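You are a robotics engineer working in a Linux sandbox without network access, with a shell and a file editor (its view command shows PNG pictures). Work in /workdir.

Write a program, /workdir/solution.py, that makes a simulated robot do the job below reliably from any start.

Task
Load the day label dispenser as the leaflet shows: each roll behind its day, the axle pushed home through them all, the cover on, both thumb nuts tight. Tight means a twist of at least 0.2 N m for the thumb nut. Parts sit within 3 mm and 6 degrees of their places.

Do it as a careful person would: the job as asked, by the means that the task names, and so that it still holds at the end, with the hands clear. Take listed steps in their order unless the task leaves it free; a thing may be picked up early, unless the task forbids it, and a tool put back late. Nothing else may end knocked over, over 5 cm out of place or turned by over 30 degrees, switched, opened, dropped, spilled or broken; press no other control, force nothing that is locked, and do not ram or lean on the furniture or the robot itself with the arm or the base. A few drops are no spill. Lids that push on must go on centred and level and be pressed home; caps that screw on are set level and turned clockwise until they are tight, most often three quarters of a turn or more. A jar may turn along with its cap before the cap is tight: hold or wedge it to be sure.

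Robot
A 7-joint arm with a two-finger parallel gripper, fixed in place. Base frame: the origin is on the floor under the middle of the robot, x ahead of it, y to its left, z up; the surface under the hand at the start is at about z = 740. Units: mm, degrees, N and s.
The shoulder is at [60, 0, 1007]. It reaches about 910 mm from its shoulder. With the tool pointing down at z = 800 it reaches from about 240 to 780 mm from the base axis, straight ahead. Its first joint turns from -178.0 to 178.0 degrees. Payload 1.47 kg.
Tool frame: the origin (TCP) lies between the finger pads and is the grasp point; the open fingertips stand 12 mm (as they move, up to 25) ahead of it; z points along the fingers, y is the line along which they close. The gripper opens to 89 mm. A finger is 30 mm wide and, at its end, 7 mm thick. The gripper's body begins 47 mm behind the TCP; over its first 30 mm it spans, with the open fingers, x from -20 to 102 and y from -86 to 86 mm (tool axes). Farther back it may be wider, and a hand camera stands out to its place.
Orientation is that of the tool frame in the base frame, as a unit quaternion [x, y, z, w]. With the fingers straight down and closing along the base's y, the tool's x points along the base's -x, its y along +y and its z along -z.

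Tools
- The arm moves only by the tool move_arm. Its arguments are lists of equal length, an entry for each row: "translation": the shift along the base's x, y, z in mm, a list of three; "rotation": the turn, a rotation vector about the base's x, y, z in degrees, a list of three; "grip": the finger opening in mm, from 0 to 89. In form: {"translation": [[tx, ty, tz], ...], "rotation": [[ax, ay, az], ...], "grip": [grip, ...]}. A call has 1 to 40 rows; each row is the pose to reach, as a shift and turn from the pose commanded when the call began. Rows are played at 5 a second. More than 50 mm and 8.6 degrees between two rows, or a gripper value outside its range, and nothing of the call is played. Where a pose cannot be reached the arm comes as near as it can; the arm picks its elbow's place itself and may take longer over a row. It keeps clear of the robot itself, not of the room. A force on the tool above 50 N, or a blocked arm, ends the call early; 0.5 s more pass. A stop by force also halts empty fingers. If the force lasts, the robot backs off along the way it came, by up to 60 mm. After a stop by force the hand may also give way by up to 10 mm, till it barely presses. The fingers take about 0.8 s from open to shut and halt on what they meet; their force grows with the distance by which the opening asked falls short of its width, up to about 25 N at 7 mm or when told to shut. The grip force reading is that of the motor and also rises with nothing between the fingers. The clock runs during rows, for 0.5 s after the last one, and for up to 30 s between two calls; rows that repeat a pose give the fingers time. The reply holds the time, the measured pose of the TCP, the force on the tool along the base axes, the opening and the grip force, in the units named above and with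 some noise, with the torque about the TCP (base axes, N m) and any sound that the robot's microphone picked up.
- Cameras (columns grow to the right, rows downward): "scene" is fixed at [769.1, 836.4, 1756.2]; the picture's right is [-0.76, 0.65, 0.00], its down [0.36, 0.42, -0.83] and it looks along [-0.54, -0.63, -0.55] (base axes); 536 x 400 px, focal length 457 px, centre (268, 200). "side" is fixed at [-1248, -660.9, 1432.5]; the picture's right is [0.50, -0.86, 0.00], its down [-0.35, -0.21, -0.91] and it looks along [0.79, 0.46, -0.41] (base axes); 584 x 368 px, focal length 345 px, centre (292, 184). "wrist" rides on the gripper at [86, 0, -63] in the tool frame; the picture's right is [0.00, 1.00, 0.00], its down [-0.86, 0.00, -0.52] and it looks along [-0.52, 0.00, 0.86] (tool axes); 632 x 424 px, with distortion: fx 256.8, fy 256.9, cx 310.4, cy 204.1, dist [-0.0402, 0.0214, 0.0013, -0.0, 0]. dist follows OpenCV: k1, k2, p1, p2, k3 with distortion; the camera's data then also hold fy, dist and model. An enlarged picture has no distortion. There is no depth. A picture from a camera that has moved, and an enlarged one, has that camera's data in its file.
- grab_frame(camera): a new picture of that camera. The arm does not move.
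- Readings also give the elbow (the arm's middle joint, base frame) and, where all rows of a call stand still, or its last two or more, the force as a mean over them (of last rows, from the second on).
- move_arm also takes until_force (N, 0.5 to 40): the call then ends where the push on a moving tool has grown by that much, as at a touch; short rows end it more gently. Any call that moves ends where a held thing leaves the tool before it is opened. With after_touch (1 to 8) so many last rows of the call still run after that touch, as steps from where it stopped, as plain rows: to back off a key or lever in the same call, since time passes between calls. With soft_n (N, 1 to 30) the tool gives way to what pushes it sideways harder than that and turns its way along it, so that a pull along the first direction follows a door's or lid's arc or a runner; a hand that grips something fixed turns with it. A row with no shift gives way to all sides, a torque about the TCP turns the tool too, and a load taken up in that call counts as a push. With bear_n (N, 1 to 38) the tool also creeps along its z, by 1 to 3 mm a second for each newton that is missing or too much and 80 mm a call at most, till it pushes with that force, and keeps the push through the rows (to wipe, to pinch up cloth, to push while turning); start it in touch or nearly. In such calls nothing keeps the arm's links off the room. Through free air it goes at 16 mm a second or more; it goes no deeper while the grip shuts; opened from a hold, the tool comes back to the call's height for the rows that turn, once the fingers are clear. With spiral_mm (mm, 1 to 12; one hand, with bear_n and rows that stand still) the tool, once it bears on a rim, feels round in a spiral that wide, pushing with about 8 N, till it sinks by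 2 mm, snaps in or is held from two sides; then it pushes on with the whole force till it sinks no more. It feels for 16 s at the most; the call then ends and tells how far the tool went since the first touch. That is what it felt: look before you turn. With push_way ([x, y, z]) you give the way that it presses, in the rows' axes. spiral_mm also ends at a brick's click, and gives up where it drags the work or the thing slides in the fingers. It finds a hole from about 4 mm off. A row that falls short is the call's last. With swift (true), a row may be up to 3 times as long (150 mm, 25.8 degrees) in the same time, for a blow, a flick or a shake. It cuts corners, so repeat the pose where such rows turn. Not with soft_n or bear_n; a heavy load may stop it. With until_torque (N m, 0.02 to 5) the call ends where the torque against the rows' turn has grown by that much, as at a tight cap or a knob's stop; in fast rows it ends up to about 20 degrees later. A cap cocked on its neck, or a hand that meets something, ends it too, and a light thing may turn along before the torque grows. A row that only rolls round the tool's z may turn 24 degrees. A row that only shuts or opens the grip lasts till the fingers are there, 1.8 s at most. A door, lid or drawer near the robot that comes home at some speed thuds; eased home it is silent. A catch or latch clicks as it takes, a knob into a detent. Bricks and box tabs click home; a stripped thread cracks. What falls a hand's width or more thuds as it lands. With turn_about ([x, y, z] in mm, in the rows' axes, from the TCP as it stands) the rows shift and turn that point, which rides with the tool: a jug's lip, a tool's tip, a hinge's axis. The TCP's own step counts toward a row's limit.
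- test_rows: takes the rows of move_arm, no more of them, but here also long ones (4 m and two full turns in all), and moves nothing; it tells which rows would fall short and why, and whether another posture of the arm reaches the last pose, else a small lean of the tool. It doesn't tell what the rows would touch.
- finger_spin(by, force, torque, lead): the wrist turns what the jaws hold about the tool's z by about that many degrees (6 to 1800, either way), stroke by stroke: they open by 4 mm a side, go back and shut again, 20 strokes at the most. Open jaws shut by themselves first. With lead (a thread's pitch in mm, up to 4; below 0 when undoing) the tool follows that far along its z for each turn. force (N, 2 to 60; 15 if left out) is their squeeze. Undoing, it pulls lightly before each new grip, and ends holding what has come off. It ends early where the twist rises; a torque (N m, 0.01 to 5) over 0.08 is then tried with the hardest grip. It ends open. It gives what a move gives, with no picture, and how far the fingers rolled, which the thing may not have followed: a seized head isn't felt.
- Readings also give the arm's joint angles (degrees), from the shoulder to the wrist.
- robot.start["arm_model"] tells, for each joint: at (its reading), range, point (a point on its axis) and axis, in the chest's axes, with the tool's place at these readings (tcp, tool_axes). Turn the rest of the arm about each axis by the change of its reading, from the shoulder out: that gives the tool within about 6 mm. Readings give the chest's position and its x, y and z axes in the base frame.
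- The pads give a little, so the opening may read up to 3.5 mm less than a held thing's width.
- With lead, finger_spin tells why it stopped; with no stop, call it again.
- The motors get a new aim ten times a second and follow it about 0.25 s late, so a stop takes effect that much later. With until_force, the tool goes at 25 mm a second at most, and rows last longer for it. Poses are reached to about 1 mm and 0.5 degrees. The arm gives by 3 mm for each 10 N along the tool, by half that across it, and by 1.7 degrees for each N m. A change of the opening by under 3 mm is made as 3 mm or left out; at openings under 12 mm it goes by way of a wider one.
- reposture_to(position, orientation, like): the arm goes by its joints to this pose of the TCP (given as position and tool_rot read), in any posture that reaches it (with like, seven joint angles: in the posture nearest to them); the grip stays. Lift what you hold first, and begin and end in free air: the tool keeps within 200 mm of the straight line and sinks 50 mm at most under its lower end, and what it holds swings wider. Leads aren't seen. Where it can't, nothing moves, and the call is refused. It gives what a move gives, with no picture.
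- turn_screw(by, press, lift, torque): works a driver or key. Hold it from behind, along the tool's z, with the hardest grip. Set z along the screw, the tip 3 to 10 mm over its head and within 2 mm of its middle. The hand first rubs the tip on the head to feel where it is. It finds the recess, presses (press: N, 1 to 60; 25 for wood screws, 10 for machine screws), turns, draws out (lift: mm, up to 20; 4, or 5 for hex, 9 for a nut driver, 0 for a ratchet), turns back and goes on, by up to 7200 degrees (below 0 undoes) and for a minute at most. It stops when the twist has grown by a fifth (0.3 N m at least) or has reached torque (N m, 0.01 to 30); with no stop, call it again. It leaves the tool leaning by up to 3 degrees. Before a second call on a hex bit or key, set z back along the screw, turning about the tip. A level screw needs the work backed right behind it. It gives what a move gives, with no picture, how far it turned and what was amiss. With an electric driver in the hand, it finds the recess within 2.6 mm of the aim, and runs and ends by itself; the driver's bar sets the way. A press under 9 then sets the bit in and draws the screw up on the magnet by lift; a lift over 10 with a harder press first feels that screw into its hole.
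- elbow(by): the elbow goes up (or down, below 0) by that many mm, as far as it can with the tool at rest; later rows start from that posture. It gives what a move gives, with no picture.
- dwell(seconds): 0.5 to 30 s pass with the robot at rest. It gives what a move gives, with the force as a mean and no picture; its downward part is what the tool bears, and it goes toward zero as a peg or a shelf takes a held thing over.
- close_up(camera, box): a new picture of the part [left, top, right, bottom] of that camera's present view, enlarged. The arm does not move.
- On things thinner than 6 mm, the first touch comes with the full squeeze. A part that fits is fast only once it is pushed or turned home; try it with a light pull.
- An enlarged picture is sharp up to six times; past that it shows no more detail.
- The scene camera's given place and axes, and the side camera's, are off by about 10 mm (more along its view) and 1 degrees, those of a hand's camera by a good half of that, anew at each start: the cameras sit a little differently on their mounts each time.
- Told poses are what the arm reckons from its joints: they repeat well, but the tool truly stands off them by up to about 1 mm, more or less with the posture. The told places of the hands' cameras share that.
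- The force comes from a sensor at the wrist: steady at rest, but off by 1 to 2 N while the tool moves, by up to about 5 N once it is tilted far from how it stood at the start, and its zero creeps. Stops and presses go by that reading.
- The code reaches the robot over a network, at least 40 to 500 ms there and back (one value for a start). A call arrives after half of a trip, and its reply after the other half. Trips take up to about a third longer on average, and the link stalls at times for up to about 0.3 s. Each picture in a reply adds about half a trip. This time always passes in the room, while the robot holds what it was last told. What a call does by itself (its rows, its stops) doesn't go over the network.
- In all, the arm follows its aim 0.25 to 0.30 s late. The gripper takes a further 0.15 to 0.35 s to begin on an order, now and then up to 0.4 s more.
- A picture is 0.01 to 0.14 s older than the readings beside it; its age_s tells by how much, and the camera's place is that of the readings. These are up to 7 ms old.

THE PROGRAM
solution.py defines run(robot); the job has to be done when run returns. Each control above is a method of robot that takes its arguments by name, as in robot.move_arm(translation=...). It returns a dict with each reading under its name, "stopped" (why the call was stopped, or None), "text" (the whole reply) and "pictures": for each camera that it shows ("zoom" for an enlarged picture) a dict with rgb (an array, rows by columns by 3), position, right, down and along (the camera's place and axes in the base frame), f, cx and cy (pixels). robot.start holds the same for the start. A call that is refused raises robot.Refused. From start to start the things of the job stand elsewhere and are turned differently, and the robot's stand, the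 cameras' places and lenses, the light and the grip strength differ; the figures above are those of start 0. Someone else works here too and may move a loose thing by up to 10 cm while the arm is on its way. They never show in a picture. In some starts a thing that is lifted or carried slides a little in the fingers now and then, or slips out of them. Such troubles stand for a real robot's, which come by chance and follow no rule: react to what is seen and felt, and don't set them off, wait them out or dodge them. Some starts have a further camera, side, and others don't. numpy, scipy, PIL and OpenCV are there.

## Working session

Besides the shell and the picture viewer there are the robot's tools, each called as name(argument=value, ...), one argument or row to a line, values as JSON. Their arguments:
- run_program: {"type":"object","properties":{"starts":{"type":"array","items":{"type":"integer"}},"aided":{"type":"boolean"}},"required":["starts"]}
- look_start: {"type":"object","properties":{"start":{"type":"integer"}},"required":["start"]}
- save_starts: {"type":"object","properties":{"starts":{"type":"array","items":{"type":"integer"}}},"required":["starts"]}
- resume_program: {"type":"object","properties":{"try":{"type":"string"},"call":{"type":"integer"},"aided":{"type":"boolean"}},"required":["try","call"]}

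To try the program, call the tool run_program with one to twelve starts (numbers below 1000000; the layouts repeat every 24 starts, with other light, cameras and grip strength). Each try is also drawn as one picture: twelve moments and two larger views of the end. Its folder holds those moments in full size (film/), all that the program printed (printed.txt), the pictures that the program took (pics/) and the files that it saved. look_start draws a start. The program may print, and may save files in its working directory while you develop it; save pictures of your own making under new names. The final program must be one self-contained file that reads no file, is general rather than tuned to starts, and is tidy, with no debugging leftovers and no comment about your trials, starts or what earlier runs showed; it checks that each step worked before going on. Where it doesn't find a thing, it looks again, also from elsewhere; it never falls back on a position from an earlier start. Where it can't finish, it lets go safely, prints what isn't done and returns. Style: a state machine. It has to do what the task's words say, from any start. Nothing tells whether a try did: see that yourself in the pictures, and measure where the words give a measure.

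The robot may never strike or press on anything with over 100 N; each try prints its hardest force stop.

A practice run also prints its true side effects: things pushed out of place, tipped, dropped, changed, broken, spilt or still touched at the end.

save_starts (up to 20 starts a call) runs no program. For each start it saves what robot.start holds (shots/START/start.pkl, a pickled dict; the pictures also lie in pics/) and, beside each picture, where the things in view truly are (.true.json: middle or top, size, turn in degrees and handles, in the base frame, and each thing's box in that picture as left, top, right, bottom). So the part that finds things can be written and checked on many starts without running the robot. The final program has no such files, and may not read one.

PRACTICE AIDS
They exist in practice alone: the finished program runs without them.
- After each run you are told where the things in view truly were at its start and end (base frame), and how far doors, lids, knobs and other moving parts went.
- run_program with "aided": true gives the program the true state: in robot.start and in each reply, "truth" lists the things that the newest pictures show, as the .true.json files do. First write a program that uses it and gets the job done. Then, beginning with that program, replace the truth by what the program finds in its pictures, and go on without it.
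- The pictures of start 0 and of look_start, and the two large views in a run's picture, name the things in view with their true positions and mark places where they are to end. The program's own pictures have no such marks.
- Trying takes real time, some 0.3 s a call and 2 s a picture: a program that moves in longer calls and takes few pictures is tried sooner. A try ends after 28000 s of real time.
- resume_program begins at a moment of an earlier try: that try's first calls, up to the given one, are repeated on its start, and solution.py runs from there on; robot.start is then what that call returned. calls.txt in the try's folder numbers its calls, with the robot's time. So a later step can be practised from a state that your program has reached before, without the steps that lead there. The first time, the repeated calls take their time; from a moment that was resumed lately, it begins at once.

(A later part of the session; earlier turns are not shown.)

```bash
cd /workdir && ls && cat mk.sh && wc -l src/*.py && cat src/m.py
```

```text
__pycache__
body.py
lg.sh
lib0.py
mk.sh
pics
runs
shots
solution.py
src
src_bak1
src_bak2
src_bak3
src_bak4
src_bak5
start0
tl.sh
tmp
#!/bin/bash
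cd /workdir/src; cat a_base.py b_view.py c_room.py d_*.py e_*.py f_run.py 2>/dev/null > ../solution.py
for f in "$@"; do cat $f.py >> ../solution.py; done
python3 -m py_compile ../solution.py
python3 /workdir/tmp/names.py
   349 src/a_base.py
   258 src/b_view.py
    77 src/c_room.py
   322 src/d_parts.py
   134 src/d_spot.py
   137 src/dev.py
   176 src/e_grips.py
   726 src/e_job.py
     9 src/f_run.py
     6 src/h.py
    25 src/m.py
     4 src/mc.py
    41 src/md.py
     4 src/mr.py
    21 src/x1.py
     7 src/x10.py
     6 src/x11.py
    59 src/x2.py
    40 src/x3.py
    19 src/x4.py
    45 src/x5.py
     8 src/x6.py
    34 src/x7.py
    18 src/x8.py
    32 src/x9.py
  2557 total
def run(robot):
    J, state = make(robot); robot = J.robot; troubles = 0
    while state != 'done':
        STATE[0] = TAG[0] = state
        robot.verbose = state not in ('locate', 'calibrate', 'survey', 'check', 'inspect')
        if state in ('take', 'push_axle', 'tighten', 'survey'): checkpoint(J, state)
        print('STATE', state, J.part, 't=%.0f' % robot.t)
        try:
            last, state = state, getattr(J, state)()
            if last == 'calibrate' and robot.truth:
                T = truth_frame(robot.truth)
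                print('frame', T.into(J.frame.origin), wrap(J.frame.heading - T.heading))
        except (Trouble, robot.Refused) as e:
            troubles += 1
            print('TROUBLE', state, J.part, e); say('T%d' % robot.n, state, str(e)[:70])
            peek(J, '')
            if troubles >= MAXT: break
            state = J.setback(e, 'recover') if state != 'give_up' else 'done'
        except Exception:
            print(traceback.format_exc()); say(traceback.format_exc()[-300:]); break
    say('end', state, 'calls', robot.n, 't', robot.t, [str(p) for p in J.parts if not p.done])
    print('END', state, 'calls', robot.n, 't', robot.t, [str(p) for p in J.parts if not p.done])
    peek(J, '')
    final(J)
MAXT = 12
```

```bash
cd /workdir && cat src/a_base.py src/b_view.py
```

```text
"""Loads the day label dispenser: seven rolls, the axle, the cover and two thumb nuts.

The day strip on the dispenser gives the dispenser's frame and calibrates the
hand camera.  That frame has its origin on the table under the middle of the
axle, u along the axle toward MON, v toward the day strip and z up.  A state
machine then looks for each part, fits it, and checks it before going on.
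Units: mm, degrees, N.
"""
from collections import namedtuple
from contextlib import suppress
from functools import lru_cache
from itertools import product

import cv2
import numpy as np
from scipy.ndimage import gaussian_filter1d, grey_dilation
from scipy.optimize import least_squares
from scipy.spatial.transform import Rotation

# The arm and its hand.
SHOULDER = np.array([60.0, 0.0, 1007.0])
ARM_SPAN = 641.0            # shoulder to wrist centre, with the elbow still a little bent
UPPER_ARM, FOREARM, WRIST_BACK, WRIST_SIDE = 298.0, 351.0, 247.0, 76.0
LENS = np.array([86.0, 0.0, -63.0])
LENS_ALONG = np.array([-0.517, 0.0, 0.856])
MOUNT_SPREAD = np.array([4.0, 4.0, 9.0, 0.6, 0.6, 0.6])     # how far the camera may sit from its told place
TABLE_NOMINAL = 740.0
OPEN = 89.0

# The dispenser, in its own frame.
DAYS = ('blue', 'yellow', 'red', 'brown', 'green', 'orange', 'black')
BAY_U = 93.0 - 31.0 * np.arange(7)
BASE_TOP = 20.0
LABEL_V, LABEL_Z, LABEL_HALF = 43.8, 20.4, (13.5, 9.7)
WALL_IN, WALL_OUT, WALL_HALF, WALL_TOP = 110.0, 123.5, 30.0, 77.5
BORE_Z = 46.0
STUD_U, STUD_TOP = 117.0, 95.5
TRAY_TOP = 4.0
EASEL_FOOT, EASEL_SLOPE = -150.0, 0.675
AXLE_REST = np.array([0.0, 101.0, 17.0])

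# The loose parts.
ROLL_R, ROLL_HALF, CORE_R = 26.0, 12.5, 12.5
AXLE_HALF, ROD_R, KNOB_R, KNOB_LENGTH = 131.0, 5.0, 11.0, 20.0
AXLE_DIP = 0.023             # the slope of the axle as it lies on its knob and its tip
COVER_HALF, COVER_Z = np.array([130.0, 28.0, 3.0]), 81.0
NUT_R, NUT_HALF, NUT_Z = 13.5, 8.0, 92.0

EX, EY, EZ = np.eye(3)


def unit(v):
    return v / np.linalg.norm(v, axis=-1, keepdims=True)


def wrap(angle):
    return (angle + 180.0) % 360.0 - 180.0


def turn(vector):
    """The matrix of a rotation vector in degrees."""
    return Rotation.from_rotvec(vector, degrees=True).as_matrix()


def turn_between(start, end):
    """The rotation vector, in degrees, that takes one orientation to another."""
    return Rotation.from_matrix(end @ start.T).as_rotvec(degrees=True)


def level(heading):
    """The horizontal unit vector with this heading."""
    return np.array([np.cos(np.radians(heading)), np.sin(np.radians(heading)), 0.0])


def heading_of(v):
    return float(np.degrees(np.arctan2(v[1], v[0])))


def attitude(heading, lean=0.0, side=0.0):
    """A tool orientation: fingers down with the camera toward `heading`, then the
    fingers swung toward that heading by `lean` and to the left of it by `side`."""
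    x = level(heading)
    y = np.cross(-EZ, x)
    return turn(lean * y) @ turn(side * x) @ np.column_stack([x, y, -EZ])


def split(R):
    """An orientation as the heading of the upright tool and the tilt that follows."""
    axis = np.cross(-EZ, R[:, 2])
    size = np.linalg.norm(axis)
    tilt = axis / max(size, 1e-9) * np.degrees(np.arctan2(size, -R[2, 2]))
    return heading_of((turn(-tilt) @ R)[:, 0]), tilt


def azimuth(p):
    return heading_of(p - SHOULDER)


def from_shoulder(p, R):
    """The way from the shoulder to the TCP in tool axes; poses may be stacked."""
    return np.moveaxis(np.einsum('...i,...ij->...j', p - SHOULDER, R), -1, 0)


def stretch(p, R):
    """How far the wrist centre is from the shoulder at this tool pose."""
    x, y, z = from_shoulder(p, R)
    return np.hypot(z - WRIST_BACK, np.hypot(x, y) - WRIST_SIDE)


def wrist_roll(p, R):
    """Roughly the last joint's angle: zero with the camera facing away from the shoulder."""
    x, y, _ = from_shoulder(p, R)
    return np.degrees(np.arctan2(y, x))


def strain(p, R):
    """A cost for poses that fold the elbow tightly or straighten the wrist, where it may flip over."""
    x, y, z = from_shoulder(p, R)
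    span = stretch(p, R)
    rise = np.arccos(np.clip((FOREARM ** 2 + span ** 2 - UPPER_ARM ** 2) / (2.0 * FOREARM * span), -1.0, 1.0))
    bend = np.degrees(np.arctan2(np.hypot(x, y) - WRIST_SIDE, z - WRIST_BACK) - rise)
    return 0.05 * np.maximum(300.0 - span, 0.0) + np.maximum(42.0 - bend, 0.0)


def in_reach(p, R, margin=0.0):
    x, y, _ = from_shoulder(p, R)
    span = stretch(p, R)
    return (span > 190.0) & (span < ARM_SPAN - margin) & (np.abs(wrist_roll(p, R)) < 155.0) & (np.hypot(x, y) > 150.0)


def lean_into_reach(p, R):
    """The orientation, tipped away from the shoulder as far as the reach demands."""
    axis = np.cross(level(azimuth(p)), EZ)
    for angle in np.arange(0.0, 70.0, 1.0):
        tipped = turn(angle * axis) @ R
        if stretch(p, tipped) <= ARM_SPAN:
            return tipped
    return R


def tip_ahead(opening):
    """How far the fingertips stand ahead of the TCP: they swing on 55 mm links."""
    return float(np.sqrt(55.0 ** 2 - (opening / 2.0 - 9.0) ** 2) - 29.9)


class Frame:
    """A rigid placement: `out` takes its coordinates to the parent's, `into` back."""

    def __init__(self, origin, axes):
        self.origin, self.axes = np.asarray(origin, float), np.asarray(axes, float)

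    def out(self, points):
        return np.asarray(points, float) @ self.axes.T + self.origin

    def into(self, points):
        return (np.asarray(points, float) - self.origin) @ self.axes

    def carry(self, inner):
        return Frame(self.out(inner.origin), self.axes @ inner.axes)

    def holding(self, other):
        return Frame(self.into(other.origin), self.axes.T @ other.axes)

    def inverse(self):
        return Frame(self.into(np.zeros(3)), self.axes.T)

    def moved(self, by):
        return Frame(self.origin + by, self.axes)

    def backed(self, distance):
        return self.moved(-distance * self.axes[:, 2])

    def spun(self, vector):
        """Turned about its own origin, by a rotation vector in its own axes."""
        return Frame(self.origin, self.axes @ turn(vector))

    @property
    def heading(self):
        return heading_of(self.axes[:, 0])


WORLD = Frame(np.zeros(3), np.eye(3))


def flat_frame(origin, heading):
    return Frame(origin, turn(heading * EZ))


def axis_frame(origin, axis):
    """The frame with this first axis whose second axis is level."""
    x = unit(np.asarray(axis, float))
    y = unit(np.cross(EZ, x)) if abs(x[2]) < 0.999 else unit(EY - x * x[1])
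    return Frame(origin, np.column_stack([x, y, np.cross(x, y)]))


class Trouble(Exception):
    """A step did not work out; the state machine decides what follows."""


class Hand:
    """The arm and gripper, driven by absolute poses."""

    def __init__(self, robot):
        self.robot = robot
        self.grip, self.stuck = OPEN, False
        self.model = robot.start['arm_model']
        self.chest = Frame(robot.start['chest position'], np.transpose(robot.start['chest axes']))
        self.note(robot.start)
        self.aim_p, self.aim_R = self.p, self.R

    def note(self, reply):
        self.reply = reply
        self.p = np.array(reply['position'], float)
        self.R = Rotation.from_quat(reply['tool_rot']).as_matrix()
        self.joints = np.array(reply['joint angles'], float)
        self.width = float(reply['grip_width'])
        self.force = np.array(reply.get('mean force', reply['force']), float)
        self.moment = np.array(reply['moment'], float)

    def resync(self, reply):
        """Takes over a reply after which the arm's aim is no longer the last row."""
        self.note(reply)
        self.aim_p, self.aim_R = self.p, self.R

    @property
    def frame(self):
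        return Frame(self.p, self.R)

    @property
    def squeezing(self):
        return self.width > self.grip + 2.5

    def play(self, poses, grip=None, **options):
        """Runs through the poses; tells whether it got to the last without a stop."""
        if grip is not None:
            self.grip = float(np.clip(grip, 0.0, OPEN))
        for first in range(0, len(poses), 40):
            part = poses[first:first + 40]
            reply = self.robot.move_arm(
                translation=[(p - self.aim_p).tolist() for p, _ in part],
                rotation=[turn_between(self.aim_R, R).tolist() for _, R in part],
                grip=[self.grip] * len(part), **options)
            if reply['stopped'] or 'out of reach' in reply['text']:
                start_p, start_R = self.aim_p, self.aim_R
                way, spin = part[-1][0] - start_p, turn_between(start_R, part[-1][1])
                self.resync(reply)
                if "row's line" in (reply['stopped'] or '') and way @ way > 0.01:
                    share = (self.p - start_p) @ way / (way @ way)
                    self.aim_p, self.aim_R = start_p + share * way, turn(share * spin) @ start_R
                return False
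            self.note(reply)
            self.aim_p, self.aim_R = part[-1]
        return True

    def line(self, p=None, R=None, step=30.0, rest=0, **options):
        """Goes straight to a pose, by `step` mm a row, and stays for `rest` rows."""
        p = self.aim_p if p is None else np.asarray(p, float)
        R = self.aim_R if R is None else R
        shift, spin = p - self.aim_p, turn_between(self.aim_R, R)
        n = int(np.ceil(max(np.linalg.norm(shift) / step, np.linalg.norm(spin) / min(7.0, step), 1)))
        parts = [(i + 1) / n for i in range(n)] + [1.0] * rest
        return self.play([(self.aim_p + k * shift, turn(k * spin) @ self.aim_R) for k in parts], **options)

    def shift(self, by, **options):
        return self.line(self.aim_p + by, **options)

    def swing(self, start, end, step, wound):
        """Poses from one to another around the shoulder; `wound` tells roughly how the wrist is rolled at both."""
        (p0, R0), (p1, R1) = start, end
        (h0, tilt0), (h1, tilt1) = split(R0), split(R1)
        a0, da = azimuth(p0), wrap(azimuth(p1) - azimuth(p0))
        roll0, roll1 = wound + wrap(np.array([h0 - a0, h1 - a0 - da]) - wound)
        r0, r1 = (np.linalg.norm((p - SHOULDER)[:2]) for p in (p0, p1))
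        length = np.linalg.norm([r1 - r0, np.radians(da) * max(r0, r1), p1[2] - p0[2]])
        angle = abs(roll1 - roll0 + da) + np.linalg.norm(tilt1 - tilt0)
        n = int(np.ceil(max(length / step, angle / 6.0, 1)))
        poses = []
        for k in np.arange(1, n) / n:
            p = SHOULDER + (r0 + k * (r1 - r0)) * level(a0 + k * da)
            p[2] = p0[2] + k * (p1[2] - p0[2])
            R = turn(tilt0 + k * (tilt1 - tilt0)) @ attitude(a0 + k * da + roll0 + k * (roll1 - roll0))
            poses.append((p, lean_into_reach(p, R)))
        return poses + [(p1, R1)]

    def route(self, p, R, height, step=40.0):
        """The way to a pose, no lower than `height` while it goes across: its rise, crossing and descent."""
        ends = [(self.aim_p, self.aim_R), (np.asarray(p, float), R)]
        above = [np.array([q[0], q[1], max(q[2], height)]) for q, _ in ends]
        stops = [ends[0]] + [(q, lean_into_reach(q, Q)) for q, (_, Q) in zip(above, ends)] + [ends[1]]
        wound, legs = -self.joints[-1] * np.array([1.0, 1.0, 0.0, 0.0]), []
        for leg, (start, end) in enumerate(zip(stops, stops[1:])):
            poses = [start]
            for q, Q in self.swing(start, end, step, wound[leg:leg + 2]):
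                q0, Q0 = poses[-1]
                spin = turn_between(Q0, Q)
                n = int(np.ceil(max(np.linalg.norm(spin) / 8.0, np.linalg.norm(q - q0) / 48.0, 1)))
                poses += [(q0 + (q - q0) * k / n, turn(spin * k / n) @ Q0) for k in range(1, n + 1)]
            legs.append(poses[1:])
        return legs

    def travel(self, legs, grip=None):
        if not self.play(sum(legs, []) + legs[-1][-1:] * 2, grip=grip):
            self.stuck = not self.reply['stopped']
            raise Trouble('the arm was stopped on its way: %s' % (self.reply['stopped'] or 'out of reach'))
        self.trim()

    def trim(self):
        """In free air: takes out what has crept in between the aim and the reading."""
        p, R = self.aim_p, self.aim_R
        if np.abs(self.p - p).max() > 1.2 or np.linalg.norm(turn_between(self.R, R)) > 0.45:
            self.aim_p, self.aim_R = self.p, self.R
            self.line(p, R, rest=1)

    def raise_elbow(self):
        self.note(self.robot.elbow(by=300.0))

    def tool_at(self, joints):
        """The tool's pose for these joint angles."""
        tool = Frame(self.model['tcp'], np.transpose(self.model['tool_axes']))
        for k in reversed(range(len(joints))):
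            point, axis = np.array(self.model['point'][k]), np.array(self.model['axis'][k])
            tool = Frame(point, turn((joints[k] - self.model['at'][k]) * axis)).carry(tool.moved(-point))
        return self.chest.carry(tool)

    @property
    def tangled(self):
        return self.stuck or abs(self.joints[2]) > 120.0 or abs(self.joints[4]) > 90.0 or self.joints[5] < -50.0

    def untangle(self):
        """Raises the arm by its joints and, high above the table, gives it its plain posture again."""
        self.stuck = False
        self.shift(max(TABLE_NOMINAL + 200.0 - self.p[2], 0.0) * EZ)
        raised = np.clip(self.joints, *(np.array(self.model['range']) + [25.0, -25.0]).T)
        raised[[1, 3]] = 15.0, 70.0
        for goal in (raised, np.array([azimuth(self.p), 15.0, 0.0, 70.0, 0.0, 80.0, 0.0])):
            hops = int(np.abs(goal - self.joints).max() / 25.0) + 1
            for joints in np.linspace(self.joints, goal, hops + 1)[1:]:
                tool = self.tool_at(joints)
                with suppress(self.robot.Refused):
                    self.resync(self.robot.reposture_to(position=tool.origin.tolist(), like=joints.tolist(),
                                                        orientation=Rotation.from_matrix(tool.axes).as_quat().tolist()))

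        self.line(grip=opening, rest=3)

    def feel(self):
        """The steady force on the tool."""
        self.line(rest=2)
        return self.force


class View:
    """An enlarged picture of the hand camera, with the camera's corrected place."""

    def __init__(self, picture, tool, opening, mount, within=WORLD, tint=None):
        self.rgb = picture['rgb']
        self.f = float(picture['f'])
        self.centre = np.array([picture['cx'], picture['cy']], float) - 0.5
        left, _, right = np.linalg.svd(np.column_stack([picture[k] for k in ('right', 'down', 'along')]))
        self.told = within.holding(Frame(picture['position'], left @ right))
        self.tool, self.opening = within.holding(tool), opening
        self.remount(mount)
        self.free = self.clear_of_fingers(1.2 if mount.origin.any() else 7.0)
        smooth = cv2.GaussianBlur(self.rgb.astype(np.float32), (0, 0), 0.8)
        self.white = white_of(smooth, self.free) if tint is None else tint
        self.colour = (smooth / self.white).astype(np.float32)
        self.hue, self.sat, self.val = cv2.split(cv2.cvtColor(self.colour, cv2.COLOR_RGB2HSV))

    def remount(self, mount):
        self.camera = self.told.carry(mount)

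    def project(self, points, camera=None):
        q = (camera or self.camera).into(points)
        return q[..., :2] / np.maximum(q[..., 2:], 1.0) * self.f + self.centre

    def rays(self, pixels):
        q = (np.asarray(pixels, float) - self.centre) / self.f
        return unit(np.concatenate([q, np.ones_like(q[..., :1])], -1) @ self.camera.axes.T)

    def on_level(self, pixels, z):
        """Where the pixels' rays meet the level plane at height z."""
        rays = self.rays(pixels)
        return self.camera.origin + rays * (z - self.camera.origin[2]) / np.minimum(rays[..., 2:], -1e-3)

    def scale_at(self, point):
        """Pixels to the millimetre at a point."""
        return self.f / max(self.camera.into(point)[2], 1.0)

    def outline(self, points):
        """The mask of the convex outline of a set of points."""
        mask = np.zeros(self.rgb.shape[:2], np.uint8)
        pixels = np.clip(self.project(points), -4000, 4000)
        cv2.fillConvexPoly(mask, cv2.convexHull(np.round(pixels * 4).astype(np.int32)), 1, shift=2)
        return mask.astype(bool)

    def clear_of_fingers(self, margin):
        tip, inner = tip_ahead(self.opening), self.opening / 2.0
        blocks = [((-20, 20), (-52, 52), (-75, -47))]
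        for s in (-1, 1):
            blocks.append(((-15, 15), (s * inner, s * (inner + 7)), (tip - 42, tip)))
            blocks.append(((-8, 8), (s * inner, s * (inner + 13)), (tip - 42, tip - 8)))
            blocks.append(((-15, 15), (s * min(inner - 2, 14), s * (inner + 42)), (tip - 80, tip - 56)))
            blocks.append(((-15, 15), (s * (inner - 3), s * (inner + 24)), (tip - 58, tip - 38)))
        free = np.ones(self.rgb.shape[:2], bool)
        for spans in blocks:
            free &= ~self.outline(self.tool.out(corners(*[(min(a) - margin, max(a) + margin) for a in spans])))
        return free

    def sample(self, image, pixels):
        """The image at the pixels (rows by columns by 2); NaN where it does not show the scene."""
        pixels = np.clip(pixels, -10, 5000).astype(np.float32)
        x, y = pixels[..., 0], pixels[..., 1]
        values = cv2.remap(image.astype(np.float32), x, y, cv2.INTER_LINEAR)
        seen = cv2.remap(self.free.astype(np.float32), x, y, cv2.INTER_LINEAR) > 0.99
        values[~seen] = np.nan
        return values

    def hued(self, middle, width):
        return bell(wrap(self.hue - middle), 0.0, width)

    def plan(self, image, frame, us, vs, z):
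        """The image as laid flat on the plane z of a frame; rows follow vs, columns us."""
        u, v = np.meshgrid(us, vs)
        return self.sample(image, self.project(frame.out(np.dstack([u, v, np.full_like(u, z)]))))


def corners(xs, ys, zs):
    return np.array([(x, y, z) for x in xs for y in ys for z in zs], float)


def bell(x, middle, width):
    return np.exp(-0.5 * ((x - middle) / width) ** 2)


def ramp(x, low, high):
    return np.clip((x - low) / (high - low), 0.0, 1.0)


def white_of(rgb, free):
    """The colour of a picture's bright neutral surfaces, which is mostly the table's."""
    top, low = rgb.max(2), rgb.min(2)
    plain = free & (top - low < 0.22 * top) & (top < 253)
    if plain.sum() < 500:
        return np.full(3, 230.0)
    plain &= top >= np.percentile(top[plain], 60)
    return np.median(rgb[plain], axis=0)


HUES = {'blue': (220, 16), 'yellow': (55, 10), 'red': (358, 9), 'green': (135, 18), 'orange': (27, 9)}


def label_maps(view):
    """How much each pixel looks like each of the brightly coloured day labels."""
    return {name: view.hued(*hue) * ramp(view.sat, 0.1, 0.3) for name, hue in HUES.items()}


def find_strip(view, centre, half, headings, res):
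    """Searches around `centre` for the row of day labels: (score, the dispenser's frame)."""
    ground = flat_frame(centre, 0.0)
    steps = np.arange(-half, half + res / 2, res)
    size = max(3, int(14 / res) | 1)
    maps = {}
    for name, image in label_maps(view).items():
        flat = np.nan_to_num(view.plan(image, ground, steps, steps, BASE_TOP))
        maps[name] = np.log(cv2.blur(flat, (size, size)) + 0.03)
    best = (-np.inf, None)
    for heading in headings:
        total = 0.0
        for name, image in maps.items():
            dx, dy, _ = BAY_U[DAYS.index(name)] * level(heading) / res
            total = total + cv2.warpAffine(image, np.array([[1, 0, -dx], [0, 1, -dy]]), image.shape[::-1],
                                           borderValue=np.log(0.03))
        total = cv2.GaussianBlur(total, (0, 0), 2.5 / res)
        row, col = np.unravel_index(total.argmax(), total.shape)
        if total[row, col] > best[0]:
            origin = ground.out([steps[col], steps[row], 0.0]) - LABEL_V * level(heading + 90)
            best = (total[row, col], flat_frame(origin, heading))
    return float(np.exp(best[0] / len(maps))), best[1]


def steps_along(profiles, offsets, span):
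    """For each row of profiles, where it rises most steeply and by how much."""
    slope = np.nan_to_num(profiles[:, 2 * span:] - profiles[:, :-2 * span], nan=-1e3)
    peak = np.clip(slope.argmax(1), 1, slope.shape[1] - 2)
    rows = np.arange(len(slope))
    before, at, after = (slope[rows, peak + k] for k in (-1, 0, 1))
    fine = np.clip(0.5 * (after - before) / np.maximum(2 * at - before - after, 1e-6), -1, 1)
    inside = (at >= before) & (at >= after) & (np.minimum(before, after) > -1e3)
    return offsets[peak + span] + fine * (offsets[1] - offsets[0]), np.where(inside, at, 0.0)


def sightings(view, frame, points, normals, found, good):
    """Packs what a view shows of the labels: their points and normals, the pixel normals and the pixels found."""
    good = good & ~behind_walls(frame.into(view.camera.origin), points)
    pixels = view.project(frame.out(found))
    tangent = unit(view.project(frame.out(found + np.cross(EZ, normals))) - pixels)
    across = tangent[:, ::-1] * [1, -1] / view.scale_at(frame.out([0, LABEL_V, BASE_TOP]))
    return points[good], normals[good], across[good], pixels[good]


def label_middles(view, frame, reach):
    """Measures the middles of the brightly coloured labels."""
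    points, found, good = [], [], []
    us, vs = (np.arange(-half - reach, half + reach, 0.5) for half in LABEL_HALF)
    for name, image in label_maps(view).items():
        middle = np.array([BAY_U[DAYS.index(name)], LABEL_V, LABEL_Z])
        flat = np.nan_to_num(view.plan(image, frame, middle[0] + us, middle[1] + vs, LABEL_Z))
        flat = cv2.GaussianBlur(cv2.blur(flat, (55, 39), borderType=cv2.BORDER_CONSTANT), (0, 0), 4.0)
        row, col = np.unravel_index(flat.argmax(), flat.shape)
        points += [middle] * 2
        found += [middle + [us[col], vs[row], 0.0]] * 2
        good += [flat[row, col] > 0.25] * 2
    return sightings(view, frame, np.array(points), np.tile([EX, EY], (len(HUES), 1)), np.array(found), np.array(good))


def label_edges(view, frame, reach):
    """Measures the borders of all labels."""
    points, normals = [], []
    for u in BAY_U:
        for s in (-1, 1):
            for k in np.linspace(-0.75, 0.75, 5):
                points += [(u + s * LABEL_HALF[0], LABEL_V + k * LABEL_HALF[1], LABEL_Z),
                           (u + k * LABEL_HALF[0], LABEL_V + s * LABEL_HALF[1], LABEL_Z)]
                normals += [s * EX, s * EY]
    points, normals = np.array(points), np.array(normals)
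    offsets = np.arange(-reach - 0.6, reach + 0.65, 0.1)
    darkest = cv2.GaussianBlur(view.rgb.min(2).astype(np.float32), (0, 0), 0.7)
    profiles = view.sample(darkest, view.project(frame.out(points[:, None] + offsets[:, None] * normals[:, None])))
    offset, strength = steps_along(profiles, offsets, 5)
    good = (strength > 18) & np.isfinite(profiles).all(1)
    return sightings(view, frame, points, normals, points + offset[:, None] * normals, good)


def behind_walls(eye, points, margin=4.0):
    """Which of the points (dispenser frame) an end wall hides from the eye."""
    k = np.linspace(0.03, 0.6, 40)[:, None, None]
    u, v, z = np.abs(points + k * (eye - points)).transpose(2, 0, 1)
    return ((u > WALL_IN - margin) & (u < WALL_OUT + margin) & (v < WALL_HALF + margin)
            & (z < WALL_TOP + margin)).any(0)


def calibrate(views, guesses):
    """Fits the camera's mount and the dispenser's frame to the label borders in all views.

    Also gives the share of the borders found, and how far any one view had to be shifted.
    """
    start = guesses[0]

    def unpack(x):
        return (Frame(x[:3], turn(x[3:6])), flat_frame(start.origin + x[6:9], start.heading + x[9]),
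                x[11:].reshape(-1, 3))

    def misfit(x):
        mount, frame, wobble = unpack(x)
        parts = []
        for view, (points, normals, across, pixels), off in zip(views, edges, wobble):
            seen = view.project(frame.out(points + x[10] * normals) + off, view.told.carry(mount))
            parts.append(((seen - pixels) * across).sum(1))
        return np.concatenate(parts)

    def beliefs(x):
        return np.concatenate([x[:6] / MOUNT_SPREAD, [start.origin[2] + x[8] - TABLE_NOMINAL, x[10] / 0.2], x[11:] / shake])

    x = np.zeros(11 + 3 * len(views))
    for measure, reach, noise, shake in ((label_middles, 20.0, 1.0, 0.3), (label_edges, 2.2, 0.4, 0.7),
                                         (label_edges, 1.2, 0.25, 0.3), (label_edges, 1.0, 0.2, 0.2)):
        edges = [measure(view, guess, reach) for view, guess in zip(views, guesses)]
        root = 1.0
        for _ in range(4):
            x = least_squares(lambda x: np.append(root * misfit(x) / noise, beliefs(x)), x, x_scale='jac', max_nfev=6).x
            root = 1.0 / np.hypot(1.0, misfit(x) / noise)
        mount, frame, wobble = unpack(x)
        for view in views:
            view.remount(mount)
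        guesses = [frame.moved(off) for off in wobble]
    gaps = np.abs(misfit(x))
    return mount, frame, float(np.sum(gaps < 0.3)) / (20 * len(DAYS) * len(views)), float(np.abs(wobble).max())


class Eye:
    """The hand camera."""

    def __init__(self, robot, hand):
        self.robot, self.hand = robot, hand
        self.mount, self.within, self.tint = WORLD, WORLD, None
        picture = robot.start['pictures']['wrist']
        self.size = np.array(picture['rgb'].shape[1::-1], float)
        self.f, self.centre = picture['f'], np.array([picture['cx'], picture['cy']])
        self.in_tool = hand.frame.holding(View(picture, hand.frame, hand.width, self.mount).told)

    def look(self, points=None):
        """A picture, enlarged to the given points if there are any."""
        low, high = np.zeros(2), self.size
        if points is not None:
            q = self.hand.frame.carry(self.in_tool).carry(self.mount).into(self.within.out(points))
            q = q[:, :2] / np.maximum(q[:, 2:], 1.0)
            pixels = np.clip(q * (1 - 0.02 * np.minimum((q ** 2).sum(1), 1.5))[:, None] * self.f + self.centre, 0, self.size)
            part = np.clip((np.ptp(pixels, axis=0) / self.size).max(), 1 / 6.0, 1.0)
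            low = np.clip((pixels.min(0) + pixels.max(0) - part * self.size) / 2, 0, (1 - part) * self.size)
            high = low + part * self.size
        reply = self.robot.close_up(camera='wrist', box=[int(k) for k in (*low, *high)])
        return View(reply['pictures']['zoom'], self.hand.frame, self.hand.width, self.mount, self.within, self.tint)


def viewpoint(target, distance, R, off_axis=0.0):
    """The TCP that shows the target at this distance, `off_axis` degrees clear of the picture's middle."""
    return target - R @ (LENS + distance * turn(off_axis * EY) @ LENS_ALONG)
```

```bash
cd /workdir && cat src/c_room.py src/d_parts.py
```

```text
def outside(excess):
    """The signed distance to a box, from how far a point lies beyond it along each axis."""
    return np.sqrt(sum(np.maximum(k, 0.0) ** 2 for k in excess)) + np.minimum(np.maximum.reduce(excess), 0.0)


def block(us, vs, zs):
    return lambda points: outside([np.abs(points[..., k] - (low + high) / 2) - (high - low) / 2
                                   for k, (low, high) in enumerate((us, vs, zs))])


def easel(foot):
    """The room behind the dispenser that is left to the leaflet, which leans back from v = foot."""
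    def distance(points):
        u, v, z = np.moveaxis(points, -1, 0)
        return np.max([(v + EASEL_SLOPE * z - foot) / np.hypot(1.0, EASEL_SLOPE), z - 275.0, -470.0 - u], axis=0)
    return distance


FIXTURES = [block((-122.5, 122.5), (-36, 56), (0, BASE_TOP)),
            block((-WALL_IN, WALL_IN), (-22.5, 22.5), (0, 36)),
            block((WALL_IN, WALL_OUT), (-WALL_HALF, WALL_HALF), (0, WALL_TOP)),
            block((-WALL_OUT, -WALL_IN), (-WALL_HALF, WALL_HALF), (0, WALL_TOP)),
            *[block((u - 5, u + 5), (-5, 5), (0, STUD_TOP)) for u in (STUD_U, -STUD_U)],
            block((-400, -179), (-86, 65), (0, TRAY_TOP)),                       # the rolls' tray
            *[block((-396, -183), (v - 2, v + 2), (0, 14)) for v in (-73, -30, 12, 56)],
            block((-75, 75), (-107, -91), (0, 5)),                              # the cover's rest
            *[block((u - 5, u + 5), (-136, -66), (0, 12)) for u in (-80, 80)],
            block((-75, 75), (93, 109), (0, 5)),                                # the axle's rest
            *[block((u - 6, u + 6), (89, 113), (0, 22)) for u in (-80, 80)],
            lambda points: points[..., 2] + 0.5]


def ground_under(point):
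    """The height of the fitted cover, the dispenser's base, the tray or the table under a point."""
    u, v, z = point
    if z > COVER_Z and abs(u) < COVER_HALF[0] and abs(v) < COVER_HALF[1]:
        return COVER_Z + COVER_HALF[2]
    if abs(u) < WALL_IN and -36 < v < 56:
        return BASE_TOP
    return TRAY_TOP if -400 < u < -179 and -86 < v < 65 else 0.0


def skin(xs, ys, zs, gap):
    """Points over the surface of a box."""
    spans = [np.linspace(a, b, int(np.ceil(abs(b - a) / gap)) + 1) for a, b in (xs, ys, zs)]
    grid = np.stack(np.meshgrid(*spans, indexing='ij'), -1)
    inner = np.zeros(grid.shape[:3], bool)
    inner[1:-1, 1:-1, 1:-1] = True
    return grid[~inner]


HAND_BODY = np.vstack([skin((-20, 20), (-50, 50), (-77, -47), 8), skin((-30, 30), (-52, 52), (-110, -77), 12),
                       skin((-52, 42), (-45, 45), (-150, -90), 14), skin((-45, 45), (-58, 45), (-290, -150), 22),
                       skin((24, 104), (-18, 18), (-84, -47), 8), skin((35, 80), (-8, 8), (-120, -78), 12)])


def finger_points(opening):
    tip, inner = tip_ahead(opening), opening / 2.0
    finger = [skin((-15, 15), (inner, inner + 7), (tip - 42, tip), 4)]
    for up, out in ((8, 12), (18, 14), (30, 18), (42, 23), (54, 28), (62, 37), (70, 45), (85, 42)):
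        knuckle = 0.1 * (OPEN - opening) * ramp(up, 42.0, 62.0)
        finger.append(skin((-8, 8), (inner + 7, inner + out + knuckle), (tip - up, tip - up), 6))
    finger = np.vstack(finger)
    return np.vstack([finger, finger * [1, -1, 1]])


@lru_cache(maxsize=64)
def hand_points(opening):
    """Points over the gripper and wrist, in the tool frame."""
    return np.vstack([finger_points(opening), HAND_BODY])


def clearance(points, obstacles):
    """How far points of the dispenser frame stay from the obstacles."""
    return min(float(distance(points).min()) for distance in obstacles)


def lathe(*rings):
    """Points on circles about the first axis, each given as (place along it, radius)."""
    a = np.linspace(0.0, 2 * np.pi, 60, endpoint=False)
    return np.vstack([np.column_stack([np.full(len(a), x), r * np.cos(a), r * np.sin(a)]) for x, r in rings])


class Solid:
    """A convex piece of a part: a body of revolution about the first axis, or a box."""

    def __init__(self, points):
        self.points = points
        self.round = len(points) > 8
        low, high = points.min(0), points.max(0)
        self.middle, self.half = (low + high) / 2, (high - low) / 2
        along = np.linspace(low[0], high[0], int(self.half[0] / 4.0) + 2)
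        self.skin = lathe(*[(x, self.half[1]) for x in along])[::5] if self.round else skin(*zip(low, high), 10.0)

    def distance(self, points):
        x, y, z = np.moveaxis(np.abs(points - self.middle), -1, 0)
        return outside([k - half for k, half in zip((x, np.hypot(y, z)) if self.round else (x, y, z), self.half)])

    def outline(self, eye, gap):
        """Points along its outline as seen from the eye, and the outline's direction at each."""
        rays = unit(self.points - eye)
        facing = axis_frame(eye, rays.mean(0)).into(self.points)
        flat = (facing[:, 1:] / np.maximum(facing[:, :1], 1.0) * 1000.0).astype(np.float32)
        order = cv2.convexHull(flat, clockwise=False, returnPoints=False).ravel()
        loop = self.points[np.append(order, order[0])]
        run = np.append(0.0, np.cumsum(np.linalg.norm(np.diff(loop, axis=0), axis=1)))
        places = np.arange(gap / 2, run[-1], gap)
        piece = np.searchsorted(run, places) - 1
        along = unit(np.diff(loop, axis=0))[piece]
        return loop[piece] + along * (places - run[piece])[:, None], along


SHAPES = {
    'roll': [Solid(lathe(*[(s * (ROLL_HALF - k), ROLL_R - 0.7 + k) for s in (-1, 1) for k in (0.0, 0.7)]))],
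    'axle': [Solid(lathe((-AXLE_HALF, KNOB_R - 2.2), (2.2 - AXLE_HALF, KNOB_R), (KNOB_LENGTH - AXLE_HALF, KNOB_R))),
             Solid(lathe((KNOB_LENGTH - AXLE_HALF, ROD_R), (AXLE_HALF - 5.0, ROD_R), (AXLE_HALF, 3.0)))],
    'cover': [Solid(corners((-1, 1), (-1, 1), (-1, 0.5)) * COVER_HALF)],
    'nut': [Solid(lathe((-NUT_HALF, 7.0), (-2.5, NUT_R), (NUT_HALF, NUT_R)))],
}


class Part:
    """A loose part and its pose in the dispenser's frame, as far as that is known."""

    def __init__(self, kind, name, seat=None):
        self.kind, self.name, self.seat = kind, name, seat
        self.pose = None
        self.lost_at = None     # where it was last known to be
        self.missed_at = []     # where it seemed to be from afar, but was not from close by
        self.bad_grips = []
        self.cramped = False    # whether no grip at all reached it where it lay
        self.done = False

    def __str__(self):
        return self.kind if self.name == self.kind else '%s %s' % (self.name, self.kind)

    def lose(self):
        """Gives up its pose, keeping only where to begin the search."""
        if self.pose is not None:
            self.lost_at, self.pose = self.pose.origin, None

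    @property
    def solids(self):
        return SHAPES[self.kind]

    @property
    def points(self):
        return np.vstack([solid.points for solid in self.solids])

    @property
    def skin(self):
        """Points all over it, a few mm apart."""
        return np.vstack([solid.skin for solid in self.solids])

    def distance(self, points, pose=None):
        inside = (pose or self.pose).into(points)
        return np.min([solid.distance(inside) for solid in self.solids], axis=0)

    def focus(self, pose):
        """The point by which it is looked at: its middle, or that of the axle's knob."""
        return pose.out(self.solids[0].middle if self.kind == 'axle' else np.zeros(3))

    def around(self, pose, margin):
        """The corners of a box around the part at this pose; of the axle, around its knob's end."""
        if self.kind == 'axle':
            return pose.out(corners((-AXLE_HALF - margin, -50.0), (-20.0 - margin, 20.0 + margin), (0.0,)))
        return pose.out(corners(*zip(self.points.min(0) - margin, self.points.max(0) + margin)))

    def resting_height(self, pose):
        """How high its middle is if it lies like this on whatever is under it."""
        return ground_under(pose.origin) + pose.origin[2] - pose.out(self.points)[:, 2].min()

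    def turn_onto(self, pose, goal):
        """The least turn, as a rotation vector, that makes the part at `pose` lie as at `goal`."""
        if self.kind == 'cover':
            return min((turn_between(pose.axes, goal.spun(angle * EZ).axes) for angle in (0, 180)), key=np.linalg.norm)
        axis, aim = pose.axes[:, 0], goal.axes[:, 0]
        aim = -aim if self.kind == 'roll' and axis @ aim < 0 else aim
        across = np.cross(axis, aim)
        size = np.linalg.norm(across)
        return across / max(size, 1e-9) * np.degrees(np.arctan2(size, axis @ aim))

    def lies_at(self, pose, goal, distance=3.0, angle=6.0):
        return (np.linalg.norm(pose.origin - goal.origin) < distance
                and np.linalg.norm(self.turn_onto(pose, goal)) < angle)

    def likeness(self, view):
        """How much each pixel looks like this part; it falls by about one across its outline."""
        if self.kind == 'cover':
            gleam = ramp(view.rgb.min(2).astype(np.float32), 232.0, 248.0) * ramp(view.val, 1.04, 1.12)
            return np.maximum(view.hued(213, 25) * ramp(view.sat, 0.03, 0.17) * ramp(view.val, 0.4, 0.6), gleam)
        if self.kind in ('nut', 'axle'):
            return -0.6 * np.log(view.val + 0.1)
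        if self.name == 'black':
            red, green, blue = cv2.split(view.colour)
            tinge = np.maximum(np.abs(green - red), np.abs(blue - green) - 0.03) / (view.val + 0.08)
            image = (ramp(view.val, 0.75, 0.4) + ramp(view.val, 0.35, 0.1)) / 2.0 * ramp(tinge, 0.2, 0.06)
        else:
            image = view.hued(*ROLL_HUES[self.name]) * ramp(view.sat, *((0.3, 0.55) if self.name == 'blue' else (0.1, 0.35)))
        own_label = corners((-14.5, 14.5), (LABEL_V - 10.7, LABEL_V + 10.7), (LABEL_Z,)) + self.seat.origin * EX
        return np.where(view.outline(own_label), np.nan, image)


ROLL_HUES = dict(HUES, brown=(23, 10))


def disc(pixels):
    return cv2.getStructuringElement(cv2.MORPH_ELLIPSE, (int(min(pixels, 120.0)) | 1,) * 2)


def tray_colour(view):
    return view.hued(188, 22) * ramp(view.sat, 0.08, 0.34)


def hidden(points, eye, obstacles, skip=0.0):
    """Which points have an obstacle between them and the eye, farther off than `skip`."""
    way = eye - points
    steps = np.arange(skip + 1.0, 150.0, 4.0)[:, None, None]
    along = points + np.minimum(steps, np.linalg.norm(way, axis=1)[:, None]) * unit(way)
    return np.any([(distance(along) < 0.8).any(0) for distance in obstacles], axis=0) if obstacles else np.zeros(len(points), bool)


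def sharp_steps(profiles):
    """Profiles that fall at each sharp step of the given ones, up or down, and ignore soft shading."""
    slope = np.nan_to_num(np.diff(profiles, prepend=profiles[:, :1]))
    slope = gaussian_filter1d(slope, 1.5) - gaussian_filter1d(slope, 6.0)
    return 0.0 * profiles - 2.0 * np.cumsum(np.abs(slope), axis=1)


def visible_outline(view, image, part, pose, obstacles):
    """The points of a part's outline that a view shows, their pixels and their outward normals in pixels to the mm."""
    eye = pose.into(view.camera.origin)
    points, along = [], []
    for solid in part.solids:
        p, t = solid.outline(eye, max(1.5, solid.half.max() / 50.0))
        alone = ~hidden(p, eye, [other.distance for other in part.solids if other is not solid])
        points.append(p[alone])
        along.append(t[alone])
    points, along = np.vstack(points), np.vstack(along)
    places = pose.out(points)
    pixels, depth = view.project(places), view.camera.into(places)[:, 2:]
    keep = np.isfinite(view.sample(image, pixels[None])[0]) & (depth[:, 0] > 20.0)
    keep[keep] = ~hidden(places[keep], view.camera.origin, obstacles, 3.0)
    normals = unit(view.project(pose.out(points + 0.2 * along))[keep] - pixels[keep])[:, ::-1] * [1, -1]
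    return points[keep], pixels[keep], normals * view.f / depth[keep]


class Outline:
    """The visible outline of a part at a pose in some views, and how their images fall across it within `reach` mm."""

    def __init__(self, views, images, part, pose, reach, obstacles):
        seen = [(view, image, *visible_outline(view, image, part, pose, obstacles)) for view, image in zip(views, images)]
        seen = [entry for entry in seen if len(entry[2]) >= 12]
        if not seen:
            raise Trouble('too little of the %s is in view' % part)
        self.views, images, self.points, pixels, normals = zip(*seen)
        self.pixels, scale = np.vstack(pixels), np.linalg.norm(np.vstack(normals), axis=1, keepdims=True)
        self.across = np.vstack(normals) / scale ** 2
        span = max(min(0.15 * reach, 0.8), 1.5 / np.median(scale))
        self.offsets = np.arange(-reach - span, reach + 1.1 * span, span / 4.0)
        profiles, sides = [], []
        for number, (view, image, points, pixels, normals) in enumerate(seen):
            profiles.append(view.sample(image, pixels[:, None] + self.offsets[:, None] * normals[:, None]))
            lengthwise = np.diff(view.project(pose.out(points.mean(0) + [0 * EX, EX])), axis=0)[0]
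            angle = np.arctan2(*normals.T) - np.arctan2(*lengthwise)
            sides.append(4 * number + np.round(angle / (np.pi / 2)).astype(int) % 4)
        self.profiles, self.side = np.vstack(profiles), np.concatenate(sides)
        self.shiny = (part.kind == 'axle') & (np.vstack(self.points)[:, 0] > KNOB_LENGTH - AXLE_HALF + 0.01)
        self.profiles[self.shiny] = sharp_steps(self.profiles[self.shiny])
        self.edge, self.fall = steps_along(-self.profiles, self.offsets, 4)
        self.weight = 1.0 / np.sqrt(np.bincount(self.side)[self.side])

    def shifts(self, pose):
        """How far each point moves outward, in mm, if the part takes another pose."""
        pixels = np.vstack([view.project(pose.out(points)) for view, points in zip(self.views, self.points)])
        return ((pixels - self.pixels) * self.across).sum(1)

    def votes(self, shifts, blur):
        """For each row of shifts, how much of the shifted outline lies on edges, give or take `blur` mm."""
        gap = self.offsets[1] - self.offsets[0]
        edges = np.tanh(np.maximum(np.nan_to_num(self.profiles[:, :-8] - self.profiles[:, 8:]), 0.0) / 0.25)
        near = np.arange(-int(blur / gap), int(blur / gap) + 1) * gap / blur
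        edges = grey_dilation(edges, structure=-0.8 * np.abs(near)[None], mode='constant')
        places = np.round((shifts - self.offsets[4]) / gap).astype(int)
        inside = (places >= 0) & (places < edges.shape[1])
        values = edges[np.arange(len(edges)), np.clip(places, 0, edges.shape[1] - 1)] * inside
        return values @ self.weight / self.weight.sum()


SCATTER = np.random.default_rng(0).uniform(-1.0, 1.0, (4000, 6))


def fit_outline(part, pose, views, spread, obstacles=(), axes=np.eye(3), pivot=None, sides=3):
    """Moves the part until its outline lies on the edges in the views.

    `spread` tells how far it may be off: mm along and degrees about the `axes`.
    Gives the pose and the share of the outline found there, as a mean over its
    four sides in each view, of which so many must show.  The axle's shiny rod only adds to its knob's share.
    """
    images = [part.likeness(view) for view in views]
    pivot = part.focus(pose) if pivot is None else pivot
    pixel = 1.0 / views[0].scale_at(pivot)
    spread = np.append(spread, 0.1 + 0.6 * pixel)       # the last unknown is how much blur swells the outline

    def placed(x):
        spin = turn(axes @ (x * spread)[3:6])
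        return Frame(pivot + axes @ (x * spread)[:3] + spin @ (pose.origin - pivot), spin @ pose.axes)

    def gaps(x):
        return outline.shifts(placed(x)) + x[6] * spread[6] - outline.edge

    try:
        outline = Outline(views, images, part, pose, 1.3 * spread[:3].max() + 2.0, obstacles)
        slopes = np.array([outline.shifts(placed(step)) for step in np.eye(7)[:6]])
        best = np.zeros((1, 6))
        for scale in (1.0, 0.4, 0.15):
            tries = np.vstack([best, best[np.arange(len(SCATTER)) % len(best)] + scale * SCATTER])
            votes = outline.votes(tries @ slopes, 0.3 + 0.3 * scale * spread[:3].max()) - 0.02 * (tries ** 2).sum(1)
            best = tries[np.argsort(-votes)[:10]]
        x = np.append(best[0], 0.0)
        for reach in (2.0, 1.2, 1.0):
            reach = max(reach, 2.0 * pixel)
            outline = Outline(views, images, part, placed(x), reach, obstacles)
            weight = ramp(outline.fall, 0.03, 0.3) * outline.weight
            for _ in range(3):
                root = np.sqrt(weight / (1.0 + (gaps(x) / (0.1 + 0.2 * reach)) ** 2)) / 0.5
                x = least_squares(lambda x: np.append(root * gaps(x), 2.0 * x), x, max_nfev=3).x
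    except Trouble:
        return pose, 0.0
    found = (outline.fall > 0.08) & (np.abs(gaps(x)) < max(0.8, 1.2 * pixel))
    dull = [~outline.shiny & (outline.side == k) for k in range(4 * len(views))]
    shares = [found[side].mean() for side in dull if side.sum() >= 4]
    return placed(x), float(np.sum(shares) / max(len(shares), sides) + 0.7 * found[outline.shiny].sum() / max(outline.shiny.sum(), 30))


def spread_axes(count):
    """So many directions, spread evenly over the upper half of a sphere."""
    z = (np.arange(count) + 0.5) / count
    return [np.sqrt(1.0 - h * h) * level(137.508 * k) + h * EZ for k, h in enumerate(z)]


def match_silhouettes(part, place, views):
    """Tries all axes and all places nearby: the pose in which a round part stands out best in all views."""
    images = [part.likeness(view) for view in views]
    images = [np.nan_to_num(np.where(view.free, image, np.nan), nan=np.nanmedian(image)) for view, image in zip(views, images)]
    for reach, gap, count in ((51.0, 3.0, 50), (12.0, 1.0, 200)):
        steps = np.arange(-reach, reach + 0.1, gap)
        places = place + np.stack(np.meshgrid(steps, steps, steps), -1).reshape(-1, 3)
        shrunk = [(view, 1.0 / view.scale_at(place)) for view in views]
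        smalls = [cv2.resize(image.astype(np.float32), None, fx=k, fy=k, interpolation=cv2.INTER_AREA)
                  for image, (_, k) in zip(images, shrunk)]
        cells = [np.clip((view.project(places) + 0.5) * k, 0, np.array(small.shape[::-1]) - 1).astype(int).T
                 for small, (view, k) in zip(smalls, shrunk)]
        best, band = (-np.inf, None), disc(5.0 + 2.0 * gap)
        for axis in spread_axes(count):
            total = 0.0
            for small, (view, k), (cols, rows) in zip(smalls, shrunk, cells):
                points = (view.project(axis_frame(place, axis).out(part.points)) - view.project(place)) * k + 40.0
                shape = cv2.fillConvexPoly(np.zeros((81, 81), np.float32), cv2.convexHull(np.round(points * 4).astype(np.int32)), 1, shift=2)
                inner, outer = shape - cv2.erode(shape, band), cv2.dilate(shape, band) - shape
                total = total + cv2.filter2D(small, -1, inner / inner.sum() - outer / outer.sum(), borderType=cv2.BORDER_REPLICATE)[rows, cols]
            best = max(best, (total.max(), axis_frame(places[total.argmax()], axis)), key=lambda match: match[0])
        place = best[1].origin
    return best[1]


def collar_evidence(pose, views):
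    """Above zero if the views show a nut's bright collar where this pose has it, below if they show none there."""
    evidence = 0.0
    for view in views:
        facing = -unit(pose.into(view.camera.origin))[0]
        collar, shoulder = (np.nan_to_num(view.sample(view.val, view.project(pose.out(lathe(circle)))[None])) + 0.03
                            for circle in ((-NUT_HALF, 5.0), (-2.5, 11.0)))
        evidence += max(facing - 0.2, 0.0) * np.log(np.percentile(collar, 40) / np.percentile(shoulder, 40) / 1.6)
    return evidence


def fit_anyhow(part, guess, views, obstacles):
    """Fits a part that lies near the guess in any way: its pose and the share of its outline found."""
    def fit(pose, spread):
        return fit_outline(part, pose, views, spread, obstacles, pose.axes, sides=2 * len(views) + 1)

    if part.kind == 'axle':
        best, knob = (guess, 0.0), part.focus(guess)
        for swing, (height, pitch) in product((0, 9, -9, 18, -18), ((0, 0), (8, 0), (16, 0), (4, 9), (4, 17), (30, -9), (55, -15))):
            axes = guess.spun(swing * EZ).spun(-pitch * EY).axes
            pose = Frame(knob + height * EZ - axes @ part.solids[0].middle, axes)
            best = max(best, fit(pose, (12, 12, 8, 0.01, 6, 6)), key=lambda fit: fit[1])
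            if best[1] > 1.2:
                break
        return fit(best[0], (3, 3, 3, 0.01, 2, 2))
    if part.kind == 'cover':
        fits = [fit(guess.moved(0.25 * abs(tilt) * EZ).spun(tilt * EX), (10, 12, 12, 12, 8, 3)) for tilt in (0, 20, -20, 40, -40)]
        return fit(max(fits, key=lambda fit: fit[1])[0], (3, 3, 3, 5, 2, 1))
    pose = match_silhouettes(part, guess.origin + 10.0 * EZ, views)
    poses = [pose] if part.kind == 'roll' else [pose, pose.moved(5.5 * pose.axes[:, 0]).spun(180.0 * EZ)]
    return max((fit(pose, (4, 3, 3, 0.01, 12, 12)) for pose in poses), key=lambda fit: fit[1] + 0.3 * collar_evidence(fit[0], views))
```

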